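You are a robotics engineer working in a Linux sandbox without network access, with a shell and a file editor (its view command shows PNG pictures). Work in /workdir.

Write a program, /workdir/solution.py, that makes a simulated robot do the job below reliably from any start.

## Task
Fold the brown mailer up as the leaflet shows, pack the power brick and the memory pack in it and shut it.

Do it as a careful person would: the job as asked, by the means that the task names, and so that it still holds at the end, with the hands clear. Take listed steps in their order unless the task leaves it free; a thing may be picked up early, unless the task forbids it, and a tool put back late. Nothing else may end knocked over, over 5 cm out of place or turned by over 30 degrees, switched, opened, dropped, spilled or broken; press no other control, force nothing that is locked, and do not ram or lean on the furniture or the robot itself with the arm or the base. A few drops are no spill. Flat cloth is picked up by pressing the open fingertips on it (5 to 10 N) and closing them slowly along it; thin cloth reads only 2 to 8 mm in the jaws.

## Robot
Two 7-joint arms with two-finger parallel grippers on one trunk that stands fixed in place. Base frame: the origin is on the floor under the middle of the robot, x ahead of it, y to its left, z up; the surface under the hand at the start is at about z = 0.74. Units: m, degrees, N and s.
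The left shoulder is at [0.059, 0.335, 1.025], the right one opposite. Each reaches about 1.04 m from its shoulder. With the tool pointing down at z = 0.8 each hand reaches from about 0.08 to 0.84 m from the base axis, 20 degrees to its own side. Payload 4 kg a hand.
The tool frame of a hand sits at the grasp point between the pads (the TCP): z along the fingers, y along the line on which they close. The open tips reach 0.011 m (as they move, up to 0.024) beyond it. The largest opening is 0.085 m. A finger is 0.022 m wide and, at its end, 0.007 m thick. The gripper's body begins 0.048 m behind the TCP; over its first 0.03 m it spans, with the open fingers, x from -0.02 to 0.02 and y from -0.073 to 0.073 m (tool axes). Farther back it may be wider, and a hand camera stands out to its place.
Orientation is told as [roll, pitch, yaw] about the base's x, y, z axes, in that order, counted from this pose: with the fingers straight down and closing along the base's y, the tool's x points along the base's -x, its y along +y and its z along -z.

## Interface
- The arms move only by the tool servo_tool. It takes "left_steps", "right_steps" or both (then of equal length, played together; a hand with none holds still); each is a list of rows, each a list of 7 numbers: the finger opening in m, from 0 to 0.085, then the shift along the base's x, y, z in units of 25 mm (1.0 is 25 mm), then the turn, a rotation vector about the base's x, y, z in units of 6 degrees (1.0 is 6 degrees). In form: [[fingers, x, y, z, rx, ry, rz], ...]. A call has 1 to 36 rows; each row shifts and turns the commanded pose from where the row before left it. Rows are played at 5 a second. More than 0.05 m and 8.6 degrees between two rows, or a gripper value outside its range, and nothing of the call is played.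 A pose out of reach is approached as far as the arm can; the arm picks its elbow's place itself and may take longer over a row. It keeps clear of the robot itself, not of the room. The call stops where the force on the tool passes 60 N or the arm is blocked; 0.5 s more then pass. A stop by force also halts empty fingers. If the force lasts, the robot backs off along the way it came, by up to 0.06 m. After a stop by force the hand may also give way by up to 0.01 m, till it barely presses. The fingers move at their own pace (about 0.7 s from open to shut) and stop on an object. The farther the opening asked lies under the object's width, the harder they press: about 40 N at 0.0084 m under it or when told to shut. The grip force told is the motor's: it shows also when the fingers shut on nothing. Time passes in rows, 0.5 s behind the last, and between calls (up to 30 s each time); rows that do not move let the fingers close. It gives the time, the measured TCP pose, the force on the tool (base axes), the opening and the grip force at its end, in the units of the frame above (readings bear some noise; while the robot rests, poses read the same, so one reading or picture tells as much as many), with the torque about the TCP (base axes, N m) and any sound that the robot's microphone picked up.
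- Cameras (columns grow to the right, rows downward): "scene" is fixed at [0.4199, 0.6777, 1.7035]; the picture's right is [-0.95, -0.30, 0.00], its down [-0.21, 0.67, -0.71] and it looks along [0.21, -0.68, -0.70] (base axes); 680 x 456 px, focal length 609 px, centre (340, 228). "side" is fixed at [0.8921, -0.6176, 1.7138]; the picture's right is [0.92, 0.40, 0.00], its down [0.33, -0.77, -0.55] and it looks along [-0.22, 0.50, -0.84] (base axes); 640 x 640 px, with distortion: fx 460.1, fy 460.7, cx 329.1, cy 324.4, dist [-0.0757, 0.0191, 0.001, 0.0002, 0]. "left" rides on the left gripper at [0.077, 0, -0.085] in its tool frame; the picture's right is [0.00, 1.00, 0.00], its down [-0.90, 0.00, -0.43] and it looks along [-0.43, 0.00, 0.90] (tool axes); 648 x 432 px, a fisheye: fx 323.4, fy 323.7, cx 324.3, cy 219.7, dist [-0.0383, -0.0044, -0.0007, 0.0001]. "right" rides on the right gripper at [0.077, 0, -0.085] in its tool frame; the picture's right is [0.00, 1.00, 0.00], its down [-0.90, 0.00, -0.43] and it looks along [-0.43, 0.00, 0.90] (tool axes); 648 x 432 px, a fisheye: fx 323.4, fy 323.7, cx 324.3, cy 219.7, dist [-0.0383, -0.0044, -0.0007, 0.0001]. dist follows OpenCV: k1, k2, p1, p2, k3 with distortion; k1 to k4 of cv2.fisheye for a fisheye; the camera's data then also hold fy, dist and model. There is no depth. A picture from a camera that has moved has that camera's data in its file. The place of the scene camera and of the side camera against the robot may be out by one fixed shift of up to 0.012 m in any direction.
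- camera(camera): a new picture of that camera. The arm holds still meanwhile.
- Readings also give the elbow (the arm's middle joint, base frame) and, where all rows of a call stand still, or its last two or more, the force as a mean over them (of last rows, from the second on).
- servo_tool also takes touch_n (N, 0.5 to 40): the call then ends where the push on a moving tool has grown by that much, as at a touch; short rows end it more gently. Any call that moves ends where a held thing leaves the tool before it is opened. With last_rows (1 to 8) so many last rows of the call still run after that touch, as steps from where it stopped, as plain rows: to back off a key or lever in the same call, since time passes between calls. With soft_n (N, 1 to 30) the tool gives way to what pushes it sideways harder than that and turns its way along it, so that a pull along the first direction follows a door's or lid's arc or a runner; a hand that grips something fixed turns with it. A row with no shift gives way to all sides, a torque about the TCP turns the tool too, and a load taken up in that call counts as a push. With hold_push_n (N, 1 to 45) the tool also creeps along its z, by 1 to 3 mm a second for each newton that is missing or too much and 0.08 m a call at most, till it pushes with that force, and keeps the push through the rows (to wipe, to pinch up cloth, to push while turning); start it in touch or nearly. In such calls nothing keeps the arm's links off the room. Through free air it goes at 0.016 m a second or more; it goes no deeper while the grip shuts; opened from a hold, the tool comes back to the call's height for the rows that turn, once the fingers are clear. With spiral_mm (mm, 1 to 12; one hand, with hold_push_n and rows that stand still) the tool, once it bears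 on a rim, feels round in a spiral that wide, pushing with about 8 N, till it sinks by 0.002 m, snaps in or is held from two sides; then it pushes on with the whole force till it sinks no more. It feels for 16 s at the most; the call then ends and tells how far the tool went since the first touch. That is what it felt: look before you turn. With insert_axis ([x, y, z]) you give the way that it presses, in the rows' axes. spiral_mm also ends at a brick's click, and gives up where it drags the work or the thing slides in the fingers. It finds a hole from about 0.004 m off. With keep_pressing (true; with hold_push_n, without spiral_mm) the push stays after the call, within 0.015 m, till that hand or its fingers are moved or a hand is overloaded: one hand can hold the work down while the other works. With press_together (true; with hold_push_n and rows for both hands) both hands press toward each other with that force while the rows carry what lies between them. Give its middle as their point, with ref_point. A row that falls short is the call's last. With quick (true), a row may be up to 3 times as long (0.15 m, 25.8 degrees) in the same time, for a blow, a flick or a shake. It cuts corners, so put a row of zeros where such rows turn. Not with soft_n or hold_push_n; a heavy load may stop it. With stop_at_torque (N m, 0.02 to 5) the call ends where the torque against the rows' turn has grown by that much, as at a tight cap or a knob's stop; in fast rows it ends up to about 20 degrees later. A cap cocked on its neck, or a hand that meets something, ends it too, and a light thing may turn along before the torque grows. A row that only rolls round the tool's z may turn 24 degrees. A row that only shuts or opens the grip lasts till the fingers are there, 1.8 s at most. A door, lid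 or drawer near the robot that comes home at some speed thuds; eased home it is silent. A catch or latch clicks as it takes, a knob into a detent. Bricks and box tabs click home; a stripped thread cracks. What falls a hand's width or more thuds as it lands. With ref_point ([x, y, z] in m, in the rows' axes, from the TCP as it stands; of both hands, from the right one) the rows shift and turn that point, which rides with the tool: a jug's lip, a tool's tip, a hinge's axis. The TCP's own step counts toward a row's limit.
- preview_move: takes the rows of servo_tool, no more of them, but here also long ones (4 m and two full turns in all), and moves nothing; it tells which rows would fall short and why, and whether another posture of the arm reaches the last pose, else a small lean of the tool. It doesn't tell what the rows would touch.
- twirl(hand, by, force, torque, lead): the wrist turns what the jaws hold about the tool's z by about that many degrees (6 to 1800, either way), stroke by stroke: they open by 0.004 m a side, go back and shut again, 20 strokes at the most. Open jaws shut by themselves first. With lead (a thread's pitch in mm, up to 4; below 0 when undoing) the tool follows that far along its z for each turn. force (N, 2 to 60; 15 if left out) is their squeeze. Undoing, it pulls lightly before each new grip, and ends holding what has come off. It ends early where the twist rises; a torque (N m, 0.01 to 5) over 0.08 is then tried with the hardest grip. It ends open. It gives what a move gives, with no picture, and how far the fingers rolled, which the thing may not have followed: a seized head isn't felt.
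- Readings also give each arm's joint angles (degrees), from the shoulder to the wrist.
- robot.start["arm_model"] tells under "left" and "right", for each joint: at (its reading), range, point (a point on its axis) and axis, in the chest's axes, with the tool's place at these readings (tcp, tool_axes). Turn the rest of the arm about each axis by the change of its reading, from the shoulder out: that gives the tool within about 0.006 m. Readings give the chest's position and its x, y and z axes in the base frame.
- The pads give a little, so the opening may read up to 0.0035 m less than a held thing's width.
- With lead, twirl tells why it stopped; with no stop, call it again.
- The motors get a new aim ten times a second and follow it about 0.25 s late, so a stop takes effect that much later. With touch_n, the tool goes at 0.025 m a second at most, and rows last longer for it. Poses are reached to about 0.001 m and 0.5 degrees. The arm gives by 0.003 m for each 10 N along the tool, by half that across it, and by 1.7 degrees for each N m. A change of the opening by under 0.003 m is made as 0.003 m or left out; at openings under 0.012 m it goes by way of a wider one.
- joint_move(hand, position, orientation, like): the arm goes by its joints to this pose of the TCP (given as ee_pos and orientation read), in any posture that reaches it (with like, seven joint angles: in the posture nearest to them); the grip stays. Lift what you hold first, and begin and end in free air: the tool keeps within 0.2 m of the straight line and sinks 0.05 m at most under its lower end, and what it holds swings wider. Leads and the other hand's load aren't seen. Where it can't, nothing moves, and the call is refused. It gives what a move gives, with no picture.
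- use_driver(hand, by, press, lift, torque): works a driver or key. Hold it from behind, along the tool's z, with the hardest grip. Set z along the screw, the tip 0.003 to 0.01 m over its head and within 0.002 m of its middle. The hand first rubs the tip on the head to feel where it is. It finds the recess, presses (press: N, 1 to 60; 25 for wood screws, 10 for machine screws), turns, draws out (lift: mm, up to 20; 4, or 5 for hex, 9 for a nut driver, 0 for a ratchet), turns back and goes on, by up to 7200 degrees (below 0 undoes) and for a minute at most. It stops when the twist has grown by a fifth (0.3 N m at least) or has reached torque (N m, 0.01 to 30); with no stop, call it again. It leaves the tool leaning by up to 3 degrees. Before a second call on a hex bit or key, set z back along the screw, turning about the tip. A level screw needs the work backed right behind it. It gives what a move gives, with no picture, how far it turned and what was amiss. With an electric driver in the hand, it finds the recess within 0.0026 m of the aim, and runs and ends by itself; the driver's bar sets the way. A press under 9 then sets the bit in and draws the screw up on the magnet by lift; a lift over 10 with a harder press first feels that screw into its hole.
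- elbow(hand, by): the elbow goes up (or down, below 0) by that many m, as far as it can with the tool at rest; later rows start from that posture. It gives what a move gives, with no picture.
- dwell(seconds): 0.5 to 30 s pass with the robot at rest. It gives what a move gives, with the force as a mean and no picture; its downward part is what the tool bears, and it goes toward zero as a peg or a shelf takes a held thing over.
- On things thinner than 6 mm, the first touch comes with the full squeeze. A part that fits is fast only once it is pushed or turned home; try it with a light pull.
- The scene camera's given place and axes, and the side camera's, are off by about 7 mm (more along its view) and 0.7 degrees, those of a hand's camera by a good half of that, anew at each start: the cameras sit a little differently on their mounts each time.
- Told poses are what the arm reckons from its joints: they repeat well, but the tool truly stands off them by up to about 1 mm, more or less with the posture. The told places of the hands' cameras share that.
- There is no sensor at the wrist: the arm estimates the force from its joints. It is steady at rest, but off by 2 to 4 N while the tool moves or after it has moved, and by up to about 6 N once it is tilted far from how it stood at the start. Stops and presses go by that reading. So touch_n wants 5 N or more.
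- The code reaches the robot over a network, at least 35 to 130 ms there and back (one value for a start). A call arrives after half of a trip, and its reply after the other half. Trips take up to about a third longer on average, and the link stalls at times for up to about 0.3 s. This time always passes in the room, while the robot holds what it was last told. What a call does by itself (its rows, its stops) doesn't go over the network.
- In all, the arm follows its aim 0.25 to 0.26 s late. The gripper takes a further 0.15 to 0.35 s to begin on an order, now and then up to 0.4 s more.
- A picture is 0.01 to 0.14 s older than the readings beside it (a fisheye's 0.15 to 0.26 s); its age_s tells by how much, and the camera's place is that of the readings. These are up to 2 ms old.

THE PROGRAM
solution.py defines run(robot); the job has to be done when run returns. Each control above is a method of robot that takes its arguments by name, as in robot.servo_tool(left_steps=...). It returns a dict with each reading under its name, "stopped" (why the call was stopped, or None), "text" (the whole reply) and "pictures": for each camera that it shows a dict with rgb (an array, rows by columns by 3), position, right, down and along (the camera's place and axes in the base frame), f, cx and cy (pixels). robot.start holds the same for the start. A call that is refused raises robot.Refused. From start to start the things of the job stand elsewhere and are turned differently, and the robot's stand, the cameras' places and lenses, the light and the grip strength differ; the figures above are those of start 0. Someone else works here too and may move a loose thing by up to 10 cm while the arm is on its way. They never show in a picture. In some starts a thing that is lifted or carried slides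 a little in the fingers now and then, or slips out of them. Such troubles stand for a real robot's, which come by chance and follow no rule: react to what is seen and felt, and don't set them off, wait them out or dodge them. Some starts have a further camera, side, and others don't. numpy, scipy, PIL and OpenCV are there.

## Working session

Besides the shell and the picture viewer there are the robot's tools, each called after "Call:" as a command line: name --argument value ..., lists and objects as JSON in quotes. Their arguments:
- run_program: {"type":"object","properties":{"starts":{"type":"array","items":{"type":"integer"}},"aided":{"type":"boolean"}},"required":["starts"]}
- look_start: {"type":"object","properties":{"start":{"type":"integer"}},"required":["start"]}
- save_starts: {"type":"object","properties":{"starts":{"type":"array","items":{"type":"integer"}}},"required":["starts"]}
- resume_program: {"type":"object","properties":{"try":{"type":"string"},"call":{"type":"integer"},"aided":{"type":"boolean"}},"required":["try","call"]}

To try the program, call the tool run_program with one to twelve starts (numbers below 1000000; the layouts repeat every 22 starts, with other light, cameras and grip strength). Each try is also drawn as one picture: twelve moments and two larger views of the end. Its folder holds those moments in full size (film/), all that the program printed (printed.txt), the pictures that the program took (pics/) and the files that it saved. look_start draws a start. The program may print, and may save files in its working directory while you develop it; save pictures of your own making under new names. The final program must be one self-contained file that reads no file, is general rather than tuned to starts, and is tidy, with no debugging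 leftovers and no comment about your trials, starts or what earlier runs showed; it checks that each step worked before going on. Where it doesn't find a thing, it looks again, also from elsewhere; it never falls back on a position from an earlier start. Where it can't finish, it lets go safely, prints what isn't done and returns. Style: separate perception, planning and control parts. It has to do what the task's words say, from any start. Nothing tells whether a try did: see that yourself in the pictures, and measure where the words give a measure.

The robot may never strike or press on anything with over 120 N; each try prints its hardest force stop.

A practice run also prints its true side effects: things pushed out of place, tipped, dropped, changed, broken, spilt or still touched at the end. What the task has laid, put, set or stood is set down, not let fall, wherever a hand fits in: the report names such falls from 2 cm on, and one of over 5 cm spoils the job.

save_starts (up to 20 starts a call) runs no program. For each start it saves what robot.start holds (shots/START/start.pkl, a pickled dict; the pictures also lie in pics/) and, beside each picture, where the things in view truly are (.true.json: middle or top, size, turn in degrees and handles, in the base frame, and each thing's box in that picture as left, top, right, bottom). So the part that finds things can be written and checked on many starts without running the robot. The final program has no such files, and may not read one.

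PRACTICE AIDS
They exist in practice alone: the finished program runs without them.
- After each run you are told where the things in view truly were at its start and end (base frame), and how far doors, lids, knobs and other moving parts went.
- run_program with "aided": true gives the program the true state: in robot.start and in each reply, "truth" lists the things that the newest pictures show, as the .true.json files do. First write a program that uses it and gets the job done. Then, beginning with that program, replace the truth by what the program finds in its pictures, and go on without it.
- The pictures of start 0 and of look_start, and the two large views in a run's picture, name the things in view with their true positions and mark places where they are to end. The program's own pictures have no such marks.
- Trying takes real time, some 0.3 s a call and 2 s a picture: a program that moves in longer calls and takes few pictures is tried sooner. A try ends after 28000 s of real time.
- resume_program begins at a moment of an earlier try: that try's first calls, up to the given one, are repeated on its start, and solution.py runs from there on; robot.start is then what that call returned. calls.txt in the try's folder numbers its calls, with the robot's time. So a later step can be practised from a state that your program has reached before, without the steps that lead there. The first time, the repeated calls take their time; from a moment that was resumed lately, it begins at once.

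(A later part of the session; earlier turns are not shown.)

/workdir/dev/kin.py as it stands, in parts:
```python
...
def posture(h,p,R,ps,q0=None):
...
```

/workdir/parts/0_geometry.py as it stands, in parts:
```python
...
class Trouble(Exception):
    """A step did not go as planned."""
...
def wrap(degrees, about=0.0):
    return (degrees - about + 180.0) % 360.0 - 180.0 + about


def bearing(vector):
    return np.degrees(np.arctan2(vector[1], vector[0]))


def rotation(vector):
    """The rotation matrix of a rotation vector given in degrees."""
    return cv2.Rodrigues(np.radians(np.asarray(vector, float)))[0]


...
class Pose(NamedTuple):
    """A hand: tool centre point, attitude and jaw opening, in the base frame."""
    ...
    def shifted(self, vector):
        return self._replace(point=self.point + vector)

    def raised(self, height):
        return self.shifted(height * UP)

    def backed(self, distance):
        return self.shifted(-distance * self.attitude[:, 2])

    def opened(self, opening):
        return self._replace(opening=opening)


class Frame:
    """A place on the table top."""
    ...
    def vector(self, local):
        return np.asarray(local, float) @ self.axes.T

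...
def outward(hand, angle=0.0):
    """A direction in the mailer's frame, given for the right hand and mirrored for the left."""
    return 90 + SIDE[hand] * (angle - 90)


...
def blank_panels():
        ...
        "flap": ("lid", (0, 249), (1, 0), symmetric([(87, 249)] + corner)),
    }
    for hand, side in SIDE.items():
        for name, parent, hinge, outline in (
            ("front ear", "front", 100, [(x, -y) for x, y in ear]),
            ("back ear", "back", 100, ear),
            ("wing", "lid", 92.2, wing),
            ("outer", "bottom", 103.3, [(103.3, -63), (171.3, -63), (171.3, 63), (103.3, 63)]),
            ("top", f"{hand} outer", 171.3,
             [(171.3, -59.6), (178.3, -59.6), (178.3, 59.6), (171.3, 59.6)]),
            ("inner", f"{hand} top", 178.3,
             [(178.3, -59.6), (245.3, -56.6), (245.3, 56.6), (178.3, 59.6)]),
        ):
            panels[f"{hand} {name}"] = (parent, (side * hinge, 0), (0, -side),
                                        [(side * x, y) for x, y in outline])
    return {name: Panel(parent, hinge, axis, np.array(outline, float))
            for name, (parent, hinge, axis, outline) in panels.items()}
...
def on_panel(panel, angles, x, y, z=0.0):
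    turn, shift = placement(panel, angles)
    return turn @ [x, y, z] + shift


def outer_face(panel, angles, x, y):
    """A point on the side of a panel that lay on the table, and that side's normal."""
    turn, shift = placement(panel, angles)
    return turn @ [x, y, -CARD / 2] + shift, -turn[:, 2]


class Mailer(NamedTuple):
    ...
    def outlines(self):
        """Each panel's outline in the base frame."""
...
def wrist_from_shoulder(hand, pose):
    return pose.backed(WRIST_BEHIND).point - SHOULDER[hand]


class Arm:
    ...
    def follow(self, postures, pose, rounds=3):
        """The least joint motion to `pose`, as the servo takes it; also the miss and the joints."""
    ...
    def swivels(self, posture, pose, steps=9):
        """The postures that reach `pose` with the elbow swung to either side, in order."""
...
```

```bash
cd /workdir/parts; cat > 2_planning.py <<'E'


# ======================================================================================
# Planning: steps and postures
# ======================================================================================

class Move(NamedTuple):
    """Lead one hand, or both in step, through poses."""

    paths: dict
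    stride: float = 40.0
    settle: int = 0
    turn: float = 7.5
    travel: bool = False
    about: float = None


class Press(NamedTuple):
    """Set the shut fingers on the card and leave them pressing."""

    hand: str
    pose: Pose


class Release(NamedTuple):
    """End a Press and lift the hand."""

    hand: str
    height: float


class Gripped(NamedTuple):
    """Check that the jaws stand about this wide."""

    hand: str
    least: float
    most: float


class Wait(NamedTuple):
    seconds: float


class Look(NamedTuple):
    """Check with this hand's camera that the mailer is still where the plan has it."""

    hand: str


def move(hand, *poses, **pace):
    return Move({hand: list(poses)}, **pace)


def travel(hand, *poses, settle=1, about=None):
    """A move through free air; the wrist unwinds to within half a turn of the heading `about`."""
    return Move({hand: list(poses)}, settle=settle, travel=True, about=about)


def tilt_and_heading(attitude):
    back = -attitude[:, 2]
    lean, toward = np.degrees(np.arccos(np.clip(back[2], -1, 1))), bearing(back)
    tilt = np.array([-sin(toward) * lean, cos(toward) * lean, 0])
    return np.r_[tilt[:2], bearing((rotation(tilt).T @ attitude)[:, 0])]


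def attitude_from(tilt_x, tilt_y, heading):
    return rotation([tilt_x, tilt_y, 0]) @ rotation(UP * (heading + 180)) @ TOOL_DOWN


def rows_of(step, poses, headings):
    """The pose of each moving hand in every row of a Move; `headings` count whole turns too."""
    rows = {hand: [] for hand in step.paths}
    poses, headings = dict(poses), dict(headings)
    for goals in zip(*step.paths.values()):
        legs, count = {}, 1
        for hand, goal in zip(step.paths, goals):
            start, end = tilt_and_heading(poses[hand].attitude), tilt_and_heading(goal.attitude)
            about = 40 * SIDE[hand] if step.about is None else step.about
            start[2] = wrap(start[2], headings[hand])
            end[2] = wrap(end[2], about if step.travel else start[2])
            legs[hand] = (poses[hand].point, start, goal, end)
            count = max(count, np.linalg.norm(goal.point - poses[hand].point) / step.stride,
                        np.linalg.norm(end - start) / step.turn)
            poses[hand], headings[hand] = goal, end[2]
        for hand, (point, start, goal, end) in legs.items():
            for part in np.linspace(0, 1, int(np.ceil(count - 1e-6)) + 1)[1:]:
                rows[hand].append(Pose(point + (goal.point - point) * part,
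                                       attitude_from(*start + (end - start) * part), goal.opening))
    return rows, headings


def route(steps, hand, pose, heading):
    """All poses that one hand passes in a plan."""
    passed = [pose]
    for step in steps:
        if isinstance(step, Move) and hand in step.paths:
            alone = step._replace(paths={hand: step.paths[hand]}, stride=40.0, turn=7.5)
            rows, headings = rows_of(alone, {hand: passed[-1]}, {hand: heading})
            passed += rows[hand]
            heading = headings[hand]
        elif isinstance(step, Release) and step.hand == hand:
            passed.append(passed[-1].raised(step.height))
    return passed


USUAL_POSTURE = [-18, 17, -24, 97, 7, 68, -8]
STAND_POST = np.array([-60.0, 0.0])
GOOD_MARGIN = 40.0


def posture_margins(arm, hand, postures, poses, table):
    """How much room, in mm or its like, the arm keeps if it runs the poses from each posture."""
    margin = np.full(len(postures), np.inf)
    for pose in poses:
        postures, miss, joints = arm.follow(postures, pose)
        elbow, wrist = joints[:, 3], joints[:, 5]
        links = np.concatenate([np.linspace(joints[:, 1], elbow, 5), np.linspace(elbow, wrist, 5)])
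        margin = np.minimum.reduce([
            margin,
            100 - 40 * miss,
            4 * np.minimum(postures - arm.limits[:, 0], arm.limits[:, 1] - postures).min(1),
            45 + 1.5 * np.abs(postures[:, 5]),
            links[:, :, 1].min(0) - table.right - 55,
            700 - elbow[:, 1],
            -SIDE[hand] * elbow[:, 1] - 70,
            elbow[:, 2] - TABLE_TOP - 200,
            np.linalg.norm(links[:, :, :2] - STAND_POST, axis=2).min(0) - 90,
        ])
    return margin


def choose_posture(arm, hand, present, poses, table):
    """The posture to start from (None: the present one will do) and the margin it keeps."""
    postures = np.vstack([[present], arm.swivels(USUAL_POSTURE, poses[0])])
    margins = posture_margins(arm, hand, postures, poses, table)
    if margins[0] >= min(GOOD_MARGIN, margins.max() - 10):
        return None, margins[0]
    best = np.argmax(np.minimum(margins, 2 * GOOD_MARGIN)
                     - 0.1 * np.abs(postures - present).max(1))
    return postures[best], margins[best]


# ======================================================================================
# Planning: views
# ======================================================================================

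def camera_at(x, y, height, heading, lean, toward):
    attitude = BASE.attitude(heading, lean, toward)
    return Pose(BASE.point([x, y, height]) - attitude @ CAMERA_PLACE, attitude)


def middle_of(mailer):
    corners = np.vstack(list(mailer.outlines().values()))
    return (corners.min(0) + corners.max(0))[:2] / 2


def watch_pose(hand, middle, lean=22):
    """Where a hand waits between steps: out of the way, with its camera on the mailer."""
    x, y = np.clip(middle, (470, -10), (590, 80))
    return camera_at(x - 20, y - 230 * SIDE[hand], 400, 0, lean, 180)


def calibration_poses(hand, middle):
    """Views of the flat blank from round about, which show how the camera sits on the hand."""
    (x, y), side = np.clip(middle, (450, -100), (620, 150)), SIDE[hand]
    return [camera_at(x, y - 70 * side, 380, 90 * side, 15, -90 * side),
            camera_at(x - 130, y - 70 * side, 340, 170 * side, 0, 0),
            camera_at(x - 20, y - 170 * side, 320, -80 * side, 0, 0)]


# ======================================================================================
# Planning: sliding the flat blank between two fingertips
# ======================================================================================

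BLANK_MIDDLE = np.array([0.0, 60.0, 0.0])
SIDE_NOOK, LID_NOOK = np.array([158.2, 63.0]), np.array([87.0, 249.0])
NOOK_PAIRS = [((SIDE_NOOK, (side, 1)), (SIDE_NOOK, (-side, -1))) for side in (1, -1)] + [
    ((LID_NOOK, (side, 1)), (SIDE_NOOK, (-side, -1))) for side in (1, -1)]


def overhang_frame(table):
    """The front wall stands out over the table's edge, so that a finger gets under it."""
    return Frame(table.front + 92, 40, -90)


def sideways_frame(table):
    """The lid points to the left, where the left hand gets under it."""
    return Frame(table.front + 180, 0, 0)


def work_frame(table):
    return Frame(min(max(550, table.front + 100), table.back - 220), 40, -90)


def nook_pose(frame, nook, heading, play, z):
    """Shut fingers upright in an inward corner of the blank's outline."""
    corner, signs = nook
    half = np.array([11, 7] if heading % 180 == 0 else [7, 11])
    return frame.tip((*(corner + half + play) * signs, z), frame.attitude(heading))


def slide_frame(start, goal, spin, shift_part, turn_part):
    first, last = start.point(BLANK_MIDDLE), goal.point(BLANK_MIDDLE)
    turned = Frame(0, 0, start.yaw + spin * turn_part)
    origin = first + (last - first) * shift_part - turned.vector(BLANK_MIDDLE)
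    return Frame(origin[0], origin[1], turned.yaw)


def nooks_usable(frame, nooks, table):
    tips = {hand: frame.point((*(corner + 10) * signs, 0)) for hand, (corner, signs) in nooks.items()}
    reach = [np.linalg.norm((tips[hand] - SHOULDER[hand])[:2]) for hand in HANDS]
    return (tips["left"][1] - tips["right"][1] > 170 and 290 < min(reach) and max(reach) < 700
            and min(tip[0] for tip in tips.values()) > table.front + 4
            and tips["right"][1] > table.right + 130)


def plan_slide(start, goal, table, cells=12):
    """The fewest strokes from `start` to `goal`, each as (nooks, frames on the way).

    The search runs on a grid of how much of the shift and of the turn is done.
    """
    choices = [dict(zip(HANDS, pair[::order])) for pair in NOOK_PAIRS for order in (1, -1)]
    outline = np.vstack([panel.outline for panel in PANELS.values()])
    outline = np.c_[outline, np.zeros(len(outline))]
    spin = wrap(goal.yaw - start.yaw)
    deepest = max(table.back - 20, start.point(outline)[:, 0].max() + 3)
    parts = np.linspace(0, 1, cells + 1)
    frames = [[slide_frame(start, goal, spin, a, b) for b in parts] for a in parts]
    clear = np.array([[frame.point(outline)[:, 0].max() < deepest for frame in row] for row in frames])
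    usable = [clear & [[nooks_usable(frame, nooks, table) for frame in row] for row in frames]
              for nooks in choices]
    best = {(0, 0): (0.0, [])}
    nodes = list(np.ndindex(cells + 1, cells + 1))
    for node in nodes:
        for index, nooks in enumerate(choices):
            if node not in best or not usable[index][node]:
                continue
            precise = all(corner is SIDE_NOOK for corner, _ in nooks.values())
            cost = best[node][0] + (1.0 if precise else 1.2)
            for end in nodes:
                if end[0] < node[0] or end[1] < node[1] or cost >= best.get(end, (np.inf,))[0]:
                    continue
                line = np.linspace(node, end, cells + 1)
                if usable[index][tuple(np.rint(line).astype(int).T)].all():
                    best[end] = (cost, best[node][1] + [(nooks, line / cells)])
    if (cells, cells) not in best:
        raise Trouble("the blank is out of reach")
    return [(nooks, [slide_frame(start, goal, spin, *part) for part in line])
            for nooks, line in best[cells, cells][1]]


def plan_stroke(nooks, frames):
    halfway = frames[len(frames) // 2]
    headings = {}
    for hand, nook in nooks.items():
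        easy = bearing(wrist_from_shoulder(hand, nook_pose(halfway, nook, 0, 0, 0)))
        headings[hand] = 90 * round((easy - 30 * SIDE[hand] - halfway.yaw) / 90)

    def both(*places):
        return {hand: [nook_pose(frame, nook, headings[hand], play, z) for frame, play, z in places]
                for hand, nook in nooks.items()}

    first, last, low = frames[0], frames[-1], -1.2
    return [Move(both((first, 8, 130), (first, 8, 8)), settle=1, travel=True),
            Move(both((first, 8, low), (first, 1.2, low)), stride=5),
            Move(both(*[(frame, 1.2, low) for frame in frames[1:]]), stride=12, turn=3, settle=1),
            Move(both((last, 6, low), (last, 6, 40), (last, 6, 130)), stride=25)]


# ======================================================================================
# Planning: folds
# ======================================================================================

def hold_down(mailer, hand, x, y, attitude, z=None, above=130):
    """Steps that pin the mailer to the table; by default on a panel that lies flat."""
    if z is None:
        z = 3 + 11 * abs(attitude[2, 0]) + 7 * abs(attitude[2, 1])
    pose = mailer.frame.tip((x, y, z), attitude)
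    return [travel(hand, pose.raised(above), pose.raised(12)), Press(hand, pose)]


def against(frame, attitude, point, normal, depth=0):
    """Shut fingers touching a face from outside, with their end or with its last `depth` mm."""
    corners = [(x, y, -z) for x in (-11, 11) for y in (-7, 7) for z in (0, depth)]
    standoff = -(np.array(corners) @ attitude.T @ frame.vector(normal)).min()
    return frame.tip(point + normal * standoff, attitude)


def scheduled(table, angle):
    """The row of a table for an angle between those in its first column."""
    columns = np.array(table, float).T
    return [np.interp(angle, columns[0], column) for column in columns[1:]]


def plan_front_wall(mailer):
    """The right finger lifts the overhanging wall and folds it well past upright."""
    frame, x = mailer.frame, 25

    def lifting(angle):
        lean = np.interp(angle, (30, 90), (35, 45))
        attitude = frame.attitude(90, lean, 270)
        if angle < 90 - lean:
            point = on_panel("front", {"front": angle}, x, -129.4, -1.4)
            point = point + 22 * np.array([0, sin(lean), -cos(lean)])
        else:
            radius = np.interp(angle, (50, 100), (46, 50))
            point = on_panel("front", {"front": angle}, x, -61.4 - radius, -1.4)
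        return frame.tip(point, attitude, edge=11)

    below = lifting(-6)
    outside = below.shifted(frame.vector([0, -22, 0]))
    return [*hold_down(mailer, "left", -20, 25, frame.attitude(180)), Look("right"),
            travel("right", outside.raised(150), outside.raised(50), outside),
            move("right", *map(lifting, np.linspace(-6, 139, 22)), stride=10), Wait(5),
            move("right", *map(lifting, np.linspace(139, 62, 9)), stride=15),
            move("right", lifting(62).backed(40).raised(70)), Release("left", 130)]


def wall_grip(mailer, hand, radius=42, opening=0.0, lift=0.0, tilt=0.0, pivot=245):
    """Jaws astride the front wall; `tilt` tips the mailer up about a line `pivot` to its side."""
    frame, angle = mailer.frame, mailer.angle("front")
    tipping = rotation(frame.vector([0, -tilt, 0]))
    edge = frame.point([-pivot * np.sign(tilt), 0, 0])
    point = frame.point(on_panel("front", mailer.angles, 0, -61.4 - radius))
    attitude = frame.attitude(outward(hand), 90 - angle, 270)
    return Pose(edge + tipping @ (point - edge) + lift * UP, tipping @ attitude, opening)


def take_wall(mailer, hand):
    return [travel(hand, wall_grip(mailer, hand, 200, 45), wall_grip(mailer, hand, 125, 45)),
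            move(hand, wall_grip(mailer, hand, opening=45), stride=20),
            move(hand, wall_grip(mailer, hand), settle=4), Gripped(hand, 1, 7)]


def leave_wall(mailer, hand):
    return [move(hand, wall_grip(mailer, hand), stride=10, turn=3),
            move(hand, wall_grip(mailer, hand, opening=45), settle=3),
            move(hand, wall_grip(mailer, hand, 125, 45))]


def plan_carry(mailer, goal):
    """Slide and turn the mailer by its front wall."""
    way = [mailer.at(mailer.frame.toward(goal, part)) for part in np.linspace(0, 1, 7)]
    return [*take_wall(mailer, "right"),
            move("right", *[wall_grip(on_way, "right", lift=1.5) for on_way in way],
                 stride=20, turn=5, settle=1),
            *leave_wall(way[-1], "right"), move("right", wall_grip(way[-1], "right", 200, 45))]


SCOOP_LEAN = 55
SCOOP_HEIGHT = 1.5 + 22 * sin(SCOOP_LEAN)


def plan_back_wall(mailer):
    """The right hand tips the lid up, the left finger gets under the flap and swings it over."""
    frame = mailer.frame
    attitude = frame.attitude(270, SCOOP_LEAN, 90)

    def scoop(y, z):
        return frame.tip((40, y, z), attitude, edge=11)

    def swinging(angle):
        x, y, depth = scheduled([(5, 40, 289, 26), (50, -40, 275, 36)], angle)
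        return against(frame, attitude, *outer_face("flap", {"back": angle}, x, y), depth)

    tipped = wall_grip(mailer, "right", lift=2, tilt=15)
    return [*take_wall(mailer, "right"), move("right", tipped, turn=5),
            travel("left", scoop(345, 170), scoop(345, 60)),
            move("left", scoop(340, SCOOP_HEIGHT), scoop(289, SCOOP_HEIGHT), stride=20),
            *leave_wall(mailer, "right"),
            *hold_down(mailer, "right", -142, -20, frame.attitude(0, 48, 180), above=90),
            move("left", *map(swinging, np.linspace(8, 146, 20)), stride=30), Wait(5),
            move("left", *map(swinging, np.linspace(146, 62, 11)), stride=35),
            move("left", swinging(62).backed(70)), Release("right", 130)]


EAR_ATTITUDES = {
    "back": [(0, 180, 54, 4), (45, 180, 54, 0), (90, 180, 50, -5), (120, 180, 30, -35),
             (150, 180, 30, -60)],
    "front": [(0, 90, 36, -14), (45, 80, 38, -5), (90, 65, 38, 0), (120, 55, 25, 0),
              (150, 70, 8, 0)],
}


def plan_ears(mailer, hand, walls, overfold=150):
    """One finger sweeps the ears on its side inward, far enough for them to rest square."""
    frame, side, other = mailer.frame, SIDE[hand], OTHER[hand]
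    steps = [*hold_down(mailer, other, -55 * side, -5, frame.attitude(outward(other), 18)),
             Look(hand)]
    for wall in walls:
        ear, end = f"{hand} {wall} ear", 1 if wall == "back" else -1

        def sweeping(angle, gap=0):
            y = end * (61.4 + np.interp(angle, (0, 90), (15, 18)))
            point, normal = outer_face(ear, {**mailer.angles, ear: angle}, 145 * side, y)
            heading, lean, toward = scheduled(EAR_ATTITUDES[wall], angle)
            attitude = frame.attitude(outward(hand, heading), lean, outward(hand, toward))
            return against(frame, attitude, point + gap * normal, normal)

        behind = sweeping(0, 20)
        steps += [travel(hand, behind.shifted(frame.vector([50 * side, 0, 75])),
                         behind.shifted(frame.vector([30 * side, 0, 20])), behind),
                  move(hand, *map(sweeping, np.linspace(0, overfold, 17)), stride=12), Wait(4),
                  move(hand, *map(sweeping, np.linspace(overfold, 70, 9)), stride=15),
                  move(hand, sweeping(70).backed(100))]
    return steps + [Release(other, 130)]


def plan_outer_wall(mailer, hand):
    """The other hand tips this side up, and a finger gets under it and raises it."""
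    frame, side, other = mailer.frame, SIDE[hand], OTHER[hand]
    attitude = frame.attitude(outward(other), SCOOP_LEAN, outward(hand))
    pivot = 103 if mailer.angle(f"{other} outer") > 20 else 245

    def scoop(x, z):
        return frame.tip((side * x, 0, z), attitude, edge=11)

    def raising(angle):
        x, depth = scheduled([(7, 224, 26), (50, 215, 36)], angle)
        face = outer_face(f"{hand} inner", {f"{hand} outer": angle}, side * x, 0)
        return against(frame, attitude, *face, depth)

    tipped = wall_grip(mailer, other, lift=2, tilt=side * np.degrees(55 / (245 + pivot)),
                       pivot=pivot)
    return [*take_wall(mailer, other), move(other, tipped, turn=5),
            travel(hand, scoop(285, 120), scoop(275, 60)),
            move(hand, scoop(270, SCOOP_HEIGHT), scoop(224, SCOOP_HEIGHT), stride=20),
            *leave_wall(mailer, other),
            *hold_down(mailer, other, 10 * side, -5, frame.attitude(outward(other), 8), above=120),
            move(hand, *map(raising, np.linspace(10, 92, 13)), stride=25), Wait(4),
            move(hand, *map(raising, np.linspace(92, 36, 7)), stride=30),
            move(hand, raising(36).backed(60)), Release(other, 130)]


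def plan_brace(mailer, hand):
    """Two fingertips land on the ears of one side and draw front and back wall upright."""
    frame = mailer.frame

    def on_ears(front, back, depth):
        rear = on_panel("back", {"back": back}, 0, 126.4, 31.0)[1:]
        fore = on_panel("front", {"front": front}, 0, -121.2, 42.5)[1:]
        y, z = (rear + fore) / 2
        attitude = frame.attitude(outward(hand), bearing(rear - fore), 270)
        opening = min(85, np.linalg.norm(rear - fore) - 14)
        return frame.tip((102 * SIDE[hand], y, z - depth), attitude, opening)

    start = (mailer.angle("front"), mailer.angle("back"))
    return [travel(hand, on_ears(*start, -50), settle=4), travel(hand, on_ears(*start, -6)),
            move(hand, on_ears(*start, 9), stride=6, settle=2),
            *[move(hand, on_ears(*walls, 9), settle=1)
              for walls in np.linspace(start, (92, 90), 9)[1:]]]


def plan_inner_wall(mailer, hand):
    """Open jaws roll the inner wall over the ears and pinch it home; a press seats its tabs."""
    frame, side, other = mailer.frame, SIDE[hand], OTHER[hand]

    def jaws(x, z, opening, lean=0.0):
        """The inner finger's gripping edge at (x, z)."""
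        middle = (side * (x + opening / 2 * cos(lean)), -8, z - opening / 2 * sin(lean))
        return frame.tip(middle, frame.attitude(270, lean, outward(hand)), opening)

    def knuckling(x, z, lean):
        """The back of the inner finger at (x, z)."""
        return jaws(x + 7 * cos(lean), z - 7 * sin(lean), 56, lean)

    def raising(angle):
        radius = np.interp(angle, (30, 90), (124, 120))
        return knuckling(103.3 + radius * cos(angle) + 1.4 * sin(angle),
                         1.4 + radius * sin(angle) - 1.4 * cos(angle),
                         np.interp(angle, (45, 90), (60, 30)))

    def tipping(angle):
        radius = np.interp(angle, (0, 90), (52, 50))
        return knuckling(103.3 - radius * sin(angle) + 1.4 * cos(angle),
                         69.4 + radius * cos(angle) + 1.4 * sin(angle),
                         np.interp(angle, (0, 75), (30, 6)))

    def lowering(angle, radius):
        x = 96.4 - radius * cos(angle) - 1.4 * sin(angle)
        z = 68.4 - radius * sin(angle) + 1.4 * cos(angle)
        opening = min(56, np.interp(angle, (0, 60), (114, 105.5)) - x)
        return jaws(x, z, opening, np.interp(angle, (0, 50), (6, 0)))

    def pinching(opening):
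        return jaws(104.7 - max(opening, 10), 13, max(opening, 10)).opened(opening)

    def seating(z):
        return frame.tip((97 * side, -8, z), frame.attitude(270))

    start = min(40, mailer.angle(f"{hand} outer") - 5)
    first = raising(start)
    steps = [*hold_down(mailer, other, -60 * side, -8, frame.attitude(outward(other))), Look(hand),
             travel(hand, first.shifted(frame.vector([30 * side, 0, 80])),
                    first.shifted(frame.vector([15 * side, 0, 0]))),
             move(hand, *map(raising, np.linspace(start, 90, 6)),
                  *map(tipping, range(15, 76, 15)), stride=12, settle=1)]
    if min(mailer.angle("front"), mailer.angle("back")) < 86:
        steps += [Release(other, 100), *plan_brace(mailer, other)]
    downward = ((12, 40), (24, 41), (36, 43), (48, 46), (56, 50), (62, 55), (68, 59))
    return steps + [
        move(hand, tipping(90), *[lowering(*place) for place in downward[:-1]], stride=6),
        move(hand, lowering(*downward[-1]), stride=6, settle=1),
        move(hand, *[pinching(opening) for opening in np.repeat((26, 21, 16, 11, 0), 2)], settle=3),
        move(hand, pinching(0).opened(30), settle=4), move(hand, pinching(0).opened(30).backed(85)),
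        travel(hand, seating(90), settle=3), travel(hand, seating(76)),
        move(hand, seating(62), seating(56), stride=5, settle=3), move(hand, seating(130)),
        Release(other, 130)]


WING_ATTITUDES = [(0, 90, 35, 10), (45, 60, 35, -10), (90, 10, 35, -40), (130, -20, 38, -65),
                  (165, -20, 42, -80)]


def plan_wing(mailer, hand, overfold):
    frame, side, other = mailer.frame, SIDE[hand], OTHER[hand]
    wing = f"{hand} wing"

    def sweeping(angle, gap=0):
        x = side * (92.2 + np.interp(angle, (90, 165), (42, 46)))
        point, normal = outer_face(wing, {**mailer.angles, wing: angle}, x, 181.5)
        heading, lean, toward = scheduled(WING_ATTITUDES, angle)
        attitude = frame.attitude(outward(hand, heading), lean, outward(hand, toward))
        return against(frame, attitude, point + gap * normal, normal, 14)

    start = max(0, min(60, mailer.angle(wing) - 20))
    behind = sweeping(start, 15)
    holding = frame.attitude(outward(other), 20)
    return [*hold_down(mailer, other, -55 * side, -63, holding, z=69.4, above=90), Look(hand),
            travel(hand, behind.shifted(frame.vector([80 * side, 0, 50])),
                   behind.shifted(frame.vector([40 * side, 0, 0])), behind),
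            move(hand, *map(sweeping, np.linspace(start, overfold, 17)), stride=12), Wait(4),
            move(hand, *map(sweeping, np.linspace(overfold, 72, 9)), stride=15),
            move(hand, sweeping(72).backed(100)), Release(other, 100)]


def hold_side_wall(mailer):
    attitude = mailer.frame.attitude(180, 24)
    return [*hold_down(mailer, "left", -109.6, -15, attitude, z=68.5, above=70), Look("right")]


def plan_flap(mailer):
    """A fingertip on the flap's free edge buckles it forward while the lid stays up."""
    frame, lid = mailer.frame, mailer.angle("lid")

    def on_edge(lean_of_lid, angle, z):
        angles = {**mailer.angles, "lid": lid + lean_of_lid, "flap": angle}
        point = on_panel("flap", angles, 15, 310.5, np.interp(angle, (12, 45), (1.4, -1.4)))
        attitude = frame.attitude(270, np.interp(angle, (0, 108), (12, 18)))
        return frame.tip(point + z * UP, attitude, edge=np.interp(angle, (0, 108), (0, -1)))

    start = mailer.angle("flap")
    buckling = [(5, 4, -4), (3, 12, -8), (2, 18, -11), (1, 26, -12), (0, 40, -7), (0, 55, -3),
                (0, 70, -2), (0, 85, -2), (0, 97, -2), (0, 108, -2)]
    if start > 12:
        buckling = [(0, angle, -3) for angle in np.linspace(start, 108, 9)]
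    over = on_edge(0, start, 22)
    return [*hold_side_wall(mailer),
            travel("right", over.shifted(frame.vector([115, -70, 8])), over, on_edge(0, start, 8)),
            move("right", on_edge(0, start, -3), stride=4, settle=1),
            move("right", *[on_edge(*place) for place in buckling], stride=4), Wait(3),
            move("right", *[on_edge(0, angle, 1) for angle in np.linspace(108, 52, 6)], stride=10),
            move("right", on_edge(0, 52, 1).backed(40)), Release("left", 100)]


def plan_lid(mailer, opening=50, radius=37):
    """The front finger keeps the flap tucked while the rear one brings the lid down."""
    frame = mailer.frame

    def across(lean):
        return np.array([0, cos(lean), sin(lean)])

    def front_finger_at(point, lean):
        return frame.tip(point + across(lean) * opening / 2, frame.attitude(0, lean, 270), opening)

    def on_flap(lid, flap, gap=0):
        lean = np.interp(lid, (10, 68), (8, 25))
        point, normal = outer_face("flap", {"back": 90, "lid": lid, "flap": flap}, 0, 249 + radius)
        return front_finger_at(point + normal * (gap + max(0, 7 * across(lean) @ normal)), lean)

    def on_lid(y, z, lean):
        return front_finger_at([0, y, z] - opening * across(lean), lean)

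    lid, flap = mailer.angle("lid") + mailer.angle("back") - 90, mailer.angle("flap") - 5
    above = on_flap(lid, flap, 25)
    return [*hold_side_wall(mailer),
            travel("right", above.shifted(frame.vector([115, -50, 25])),
                   above.shifted(frame.vector([0, -25, 15])), above, on_flap(lid, flap, 6)),
            move("right", *[on_flap(lid, angle) for angle in np.linspace(flap, 105, 5)],
                 *[on_flap(angle, 111) for angle in np.linspace(min(lid + 6, 55), 63, 9)],
                 on_flap(68, 108), stride=6, settle=1),
            move("right", on_lid(-18, 96, 22), on_lid(-30, 93, 16), on_lid(-34, 82, 12),
                 on_lid(-36, 66, 8), stride=6), Wait(4),
            move("right", on_lid(-36, 90, 8), on_lid(-36, 190, 8), stride=20), Release("left", 100)]
E
```

```text
(no output)
```

```bash
cd /workdir && ls -la . parts dev && cat parts/0_geometry.py
```

```text
.:
total 40
drwxr-xr-x  9 agent agent 4096 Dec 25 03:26 .
drwxr-xr-x 22 root  root  4096 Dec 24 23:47 ..
drwxr-xr-x  3 agent agent 4096 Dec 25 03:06 dev
drwxr-xr-x  2 agent agent 4096 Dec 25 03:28 parts
drwxr-xr-x  2 agent agent 4096 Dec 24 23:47 pics
drwxr-xr-x 49 agent agent 4096 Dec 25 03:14 runs
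drwxr-xr-x 42 agent agent 4096 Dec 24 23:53 shots
-rw-r--r--  1 agent agent  208 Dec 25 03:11 solution.py
drwxr-xr-x  3 agent agent 4096 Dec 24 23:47 start0
drwxr-xr-x  2 agent agent 4096 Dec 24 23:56 view

dev:
total 92
drwxr-xr-x 3 agent agent  4096 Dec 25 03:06 .
drwxr-xr-x 9 agent agent  4096 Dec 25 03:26 ..
drwxr-xr-x 2 agent agent  4096 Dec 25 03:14 __pycache__
-rw-r--r-- 1 agent agent  1214 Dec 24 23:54 cam.py
-rw-r--r-- 1 agent agent  3040 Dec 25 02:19 fake.py
-rw-r--r-- 1 agent agent   927 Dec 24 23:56 geo.py
-rw-r--r-- 1 agent agent   813 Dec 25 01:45 joints.py
-rw-r--r-- 1 agent agent  2497 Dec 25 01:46 kin.py
-rwxr-xr-x 1 agent agent   130 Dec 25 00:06 last.sh
-rw-r--r-- 1 agent agent  8905 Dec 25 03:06 lib.py
-rw-r--r-- 1 agent agent  4186 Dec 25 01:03 model.py
-rw-r--r-- 1 agent agent  1100 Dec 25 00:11 mont.py
-rw-r--r-- 1 agent agent 19888 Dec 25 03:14 ops.py
-rw-r--r-- 1 agent agent  7639 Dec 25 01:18 ops_bak1.py
-rw-r--r-- 1 agent agent   586 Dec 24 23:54 summ.py

parts:
total 48
drwxr-xr-x 2 agent agent  4096 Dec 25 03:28 .
drwxr-xr-x 9 agent agent  4096 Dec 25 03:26 ..
-rw-r--r-- 1 agent agent 11512 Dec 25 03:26 0_geometry.py
-rw-r--r-- 1 agent agent 27195 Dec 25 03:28 2_planning.py
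"""Fold the brown mailer, pack the power brick and the memory pack in it and shut it.

Lengths are in millimetres and angles in degrees.  The mailer's own frame has its origin under
the middle of the bottom panel, X along the long side and Y toward the lid.

Parts: geometry (what hands and mailer look like), perception (where things are), planning
(which paths to take), control (playing them on the robot) and the job that ties them together.
"""
import re
from typing import NamedTuple

import cv2
import numpy as np
from scipy import ndimage
from scipy.spatial.transform import Rotation


# ======================================================================================
# Geometry
# ======================================================================================

TABLE_TOP = 740.0
CARD = 2.8
HANDS = ("left", "right")
SIDE = {"left": -1, "right": 1}
OTHER = {"left": "right", "right": "left"}
UP = np.array([0.0, 0.0, 1.0])
TOOL_DOWN = np.diag([-1.0, 1.0, -1.0])


class Trouble(Exception):
    """A step did not go as planned."""


def sin(degrees):
    return np.sin(np.radians(degrees))


def cos(degrees):
    return np.cos(np.radians(degrees))


def wrap(degrees, about=0.0):
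    return (degrees - about + 180.0) % 360.0 - 180.0 + about


def bearing(vector):
    return np.degrees(np.arctan2(vector[1], vector[0]))


def rotation(vector):
    """The rotation matrix of a rotation vector given in degrees."""
    return cv2.Rodrigues(np.radians(np.asarray(vector, float)))[0]


def rotation_between(start, end):
    return Rotation.from_matrix(end @ start.T).as_rotvec(degrees=True)


def fingertip_reach(opening):
    """How far the fingertips stand beyond the tool centre point at this opening."""
    return np.sqrt(57.5 ** 2 - (opening / 2 - 5.7) ** 2) - 33.0


class Pose(NamedTuple):
    """A hand: tool centre point, attitude and jaw opening, in the base frame."""

    point: np.ndarray
    attitude: np.ndarray
    opening: float = 0.0

    def shifted(self, vector):
        return self._replace(point=self.point + vector)

    def raised(self, height):
        return self.shifted(height * UP)

    def backed(self, distance):
        return self.shifted(-distance * self.attitude[:, 2])

    def opened(self, opening):
        return self._replace(opening=opening)


class Frame:
    """A place on the table top."""

    def __init__(self, x, y, yaw):
        self.x, self.y, self.yaw = float(x), float(y), float(yaw)
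        self.origin = np.array([self.x, self.y, TABLE_TOP])
        self.axes = rotation(UP * self.yaw)

    def point(self, local):
        return self.origin + self.vector(local)

    def vector(self, local):
        return np.asarray(local, float) @ self.axes.T

    def local(self, point):
        return (np.asarray(point, float) - self.origin) @ self.axes

    def toward(self, goal, part):
        return Frame(self.x + (goal.x - self.x) * part, self.y + (goal.y - self.y) * part,
                     self.yaw + wrap(goal.yaw - self.yaw) * part)

    def distance(self, other):
        return np.hypot(self.x - other.x, self.y - other.y)

    def attitude(self, heading, lean=0.0, toward=None):
        """Fingers down, the camera on the side of `heading`, the wrist leaning `toward`."""
        toward = heading if toward is None else toward
        tilt = rotation([-sin(toward) * lean, cos(toward) * lean, 0])
        return self.axes @ tilt @ rotation(UP * (heading + 180)) @ TOOL_DOWN

    def tip(self, local, attitude, opening=0.0, edge=0.0):
        """The pose that puts the fingertips' middle, or a point `edge` beside it, on `local`."""
        offset = attitude @ [edge, 0, fingertip_reach(opening)]
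        return Pose(self.point(local) - offset, attitude, opening)


BASE = Frame(0, 0, 0)


def outward(hand, angle=0.0):
    """A direction in the mailer's frame, given for the right hand and mirrored for the left."""
    return 90 + SIDE[hand] * (angle - 90)


class Panel(NamedTuple):
    parent: str
    hinge: tuple
    axis: tuple
    outline: np.ndarray


def blank_panels():
    """The panels of the flat blank, each hinged on its parent; folding up counts positive."""
    def symmetric(half):
        return half + [(-x, y) for x, y in half[::-1]]

    corner = [(62 + 25 * cos(a), 285.5 + 25 * sin(a)) for a in (0, 22.5, 45, 67.5, 90)]
    ear = [(100, 64.5), (154, 64.5), (158.2, 70), (158.2, 112.5), (133.7, 126), (100, 128.5)]
    wing = [(92.2, 131.5), (112, 138), (122, 144.5), (132, 154), (141.7, 168), (151, 182),
            (151, 220), (92.2, 241.5)]
    front = [(0, -119.4), (7, -122.3), (10, -129.4), (100, -129.4), (100, -61.4)]
    panels = {
        "bottom": (None, (0, 0), (1, 0), symmetric([(103.3, -61.4), (103.3, 61.4)])),
        "front": ("bottom", (0, -61.4), (-1, 0), symmetric(front)[:-1]),
        "back": ("bottom", (0, 61.4), (1, 0), symmetric([(100, 61.4), (100, 129.5)])),
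        "lid": ("back", (0, 129.5), (1, 0), symmetric([(92.2, 129.5), (92.2, 249)])),
        "flap": ("lid", (0, 249), (1, 0), symmetric([(87, 249)] + corner)),
    }
    for hand, side in SIDE.items():
        for name, parent, hinge, outline in (
            ("front ear", "front", 100, [(x, -y) for x, y in ear]),
            ("back ear", "back", 100, ear),
            ("wing", "lid", 92.2, wing),
            ("outer", "bottom", 103.3, [(103.3, -63), (171.3, -63), (171.3, 63), (103.3, 63)]),
            ("top", f"{hand} outer", 171.3,
             [(171.3, -59.6), (178.3, -59.6), (178.3, 59.6), (171.3, 59.6)]),
            ("inner", f"{hand} top", 178.3,
             [(178.3, -59.6), (245.3, -56.6), (245.3, 56.6), (178.3, 59.6)]),
        ):
            panels[f"{hand} {name}"] = (parent, (side * hinge, 0), (0, -side),
                                        [(side * x, y) for x, y in outline])
    return {name: Panel(parent, hinge, axis, np.array(outline, float))
            for name, (parent, hinge, axis, outline) in panels.items()}


PANELS = blank_panels()


def placement(panel, angles):
    """Rotation and shift that take a panel's middle plane from the flat blank to its place."""
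    parent, hinge, axis, _ = PANELS[panel]
    if parent is None:
        return np.eye(3), UP * CARD / 2
    turn, shift = placement(parent, angles)
    fold, pivot = rotation(np.r_[axis, 0] * angles.get(panel, 0.0)), np.r_[hinge, 0]
    return turn @ fold, turn @ (pivot - fold @ pivot) + shift


def on_panel(panel, angles, x, y, z=0.0):
    turn, shift = placement(panel, angles)
    return turn @ [x, y, z] + shift


def outer_face(panel, angles, x, y):
    """A point on the side of a panel that lay on the table, and that side's normal."""
    turn, shift = placement(panel, angles)
    return turn @ [x, y, -CARD / 2] + shift, -turn[:, 2]


class Mailer(NamedTuple):
    """Where the mailer lies and how far each panel is folded."""

    frame: Frame
    angles: dict

    def angle(self, panel):
        return self.angles.get(panel, 0.0)

    def folded(self, angles):
        return Mailer(self.frame, {**self.angles, **angles})

    def at(self, frame):
        return Mailer(frame, self.angles)

    def outlines(self):
        """Each panel's outline in the base frame."""
        outlines = {}
        for name, panel in PANELS.items():
            turn, shift = placement(name, self.angles)
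            outlines[name] = self.frame.point(panel.outline @ turn[:, :2].T + shift)
        return outlines


class Item(NamedTuple):
    name: str
    length: float
    width: float
    height: float

    def corners(self, frame, z=0.0):
        return frame.point([(x * self.length / 2, y * self.width / 2, z)
                            for x, y in ((1, 1), (-1, 1), (-1, -1), (1, -1))])


BRICK = Item("power brick", 96, 42, 24)
MEMORY = Item("memory pack", 90, 52, 18)
ITEMS = (MEMORY, BRICK)


class Table(NamedTuple):
    """The free part of the table top: from its front edge to the leaflet, and end to end."""

    front: float
    back: float
    right: float
    left: float


CAMERA_PLACE = np.array([77.0, 0.0, -85.0])
SHOULDER = {hand: np.array([59.0, -335.0 * SIDE[hand], 1025.0]) for hand in HANDS}
WRIST_BEHIND = 286.0


def wrist_from_shoulder(hand, pose):
    return pose.backed(WRIST_BEHIND).point - SHOULDER[hand]


class Arm:
    """Kinematics of one arm, for many postures at once."""

    def __init__(self, model, chest, chest_axes):
        self.zero = np.array(model["at"], float)
        self.limits = np.array(model["range"], float)
        self.points = 1000 * (np.array(model["point"]) @ chest_axes + chest)
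        self.axes = np.array(model["axis"]) @ chest_axes
        self.axes /= np.linalg.norm(self.axes, axis=1, keepdims=True)
        self.cross = np.cross(np.eye(3), self.axes[:, None])
        self.tool = 1000 * (np.array(model["tcp"]) @ chest_axes + chest)
        self.attitude = (np.array(model["tool_axes"]) @ chest_axes).T

    def forward(self, postures):
        """Tool points, tool attitudes, joint points and joint axes."""
        change = (postures - self.zero)[:, :, None, None]
        turns = np.eye(3) + sin(change) * self.cross + (1 - cos(change)) * (self.cross @ self.cross)
        turn, shift = np.tile(np.eye(3), (len(postures), 1, 1)), np.zeros((len(postures), 3))
        points, axes = [], []
        for joint, (point, axis) in enumerate(zip(self.points, self.axes)):
            points.append(turn @ point + shift)
            axes.append(turn @ axis)
            turn = turn @ turns[:, joint]
            shift = points[-1] - turn @ point
        return (turn @ self.tool + shift, turn @ self.attitude,
                np.stack(points, 1), np.stack(axes, 1))

    def linearised(self, postures, pose):
        """Jacobians, what is missing to `pose` (a radian counts 300 mm), and joint points."""
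        tool, attitude, points, axes = self.forward(postures)
        twist = Rotation.from_matrix(pose.attitude @ attitude.transpose(0, 2, 1)).as_rotvec()
        jacobian = np.concatenate([np.cross(axes, tool[:, None] - points), 300 * axes], 2)
        return jacobian.transpose(0, 2, 1), np.c_[pose.point - tool, 300 * twist], points

    def follow(self, postures, pose, rounds=3):
        """The least joint motion to `pose`, as the servo takes it; also the miss and the joints."""
        for _ in range(rounds):
            jacobian, missing, _ = self.linearised(postures, pose)
            square = jacobian @ jacobian.transpose(0, 2, 1) + 100 * np.eye(6)
            step = jacobian.transpose(0, 2, 1) @ np.linalg.solve(square, missing[..., None])
            step = np.degrees(step[..., 0])
            step /= np.maximum(1, np.abs(step).max(1, keepdims=True) / 20)
            postures = np.clip(postures + step, *self.limits.T)
        _, missing, points = self.linearised(postures, pose)
        return postures, np.linalg.norm(missing, axis=1), points

    def swivels(self, posture, pose, steps=9):
        """The postures that reach `pose` with the elbow swung to either side, in order."""
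        middle = self.follow(np.array([posture], float), pose, 40)[0]
        chains, ends, ways = [middle], np.repeat(middle, 2, 0), None
        for _ in range(steps):
            idle = np.linalg.svd(self.linearised(ends, pose)[0])[2][:, -1]
            ways = idle[:1] * [[1], [-1]] if ways is None else ways
            ways = idle * np.sign(np.sum(idle * ways, 1, keepdims=True))
            ends = self.follow(ends + 18 * ways, pose, 4)[0]
            chains = [ends[:1]] + chains + [ends[1:]]
        return np.vstack(chains)
```

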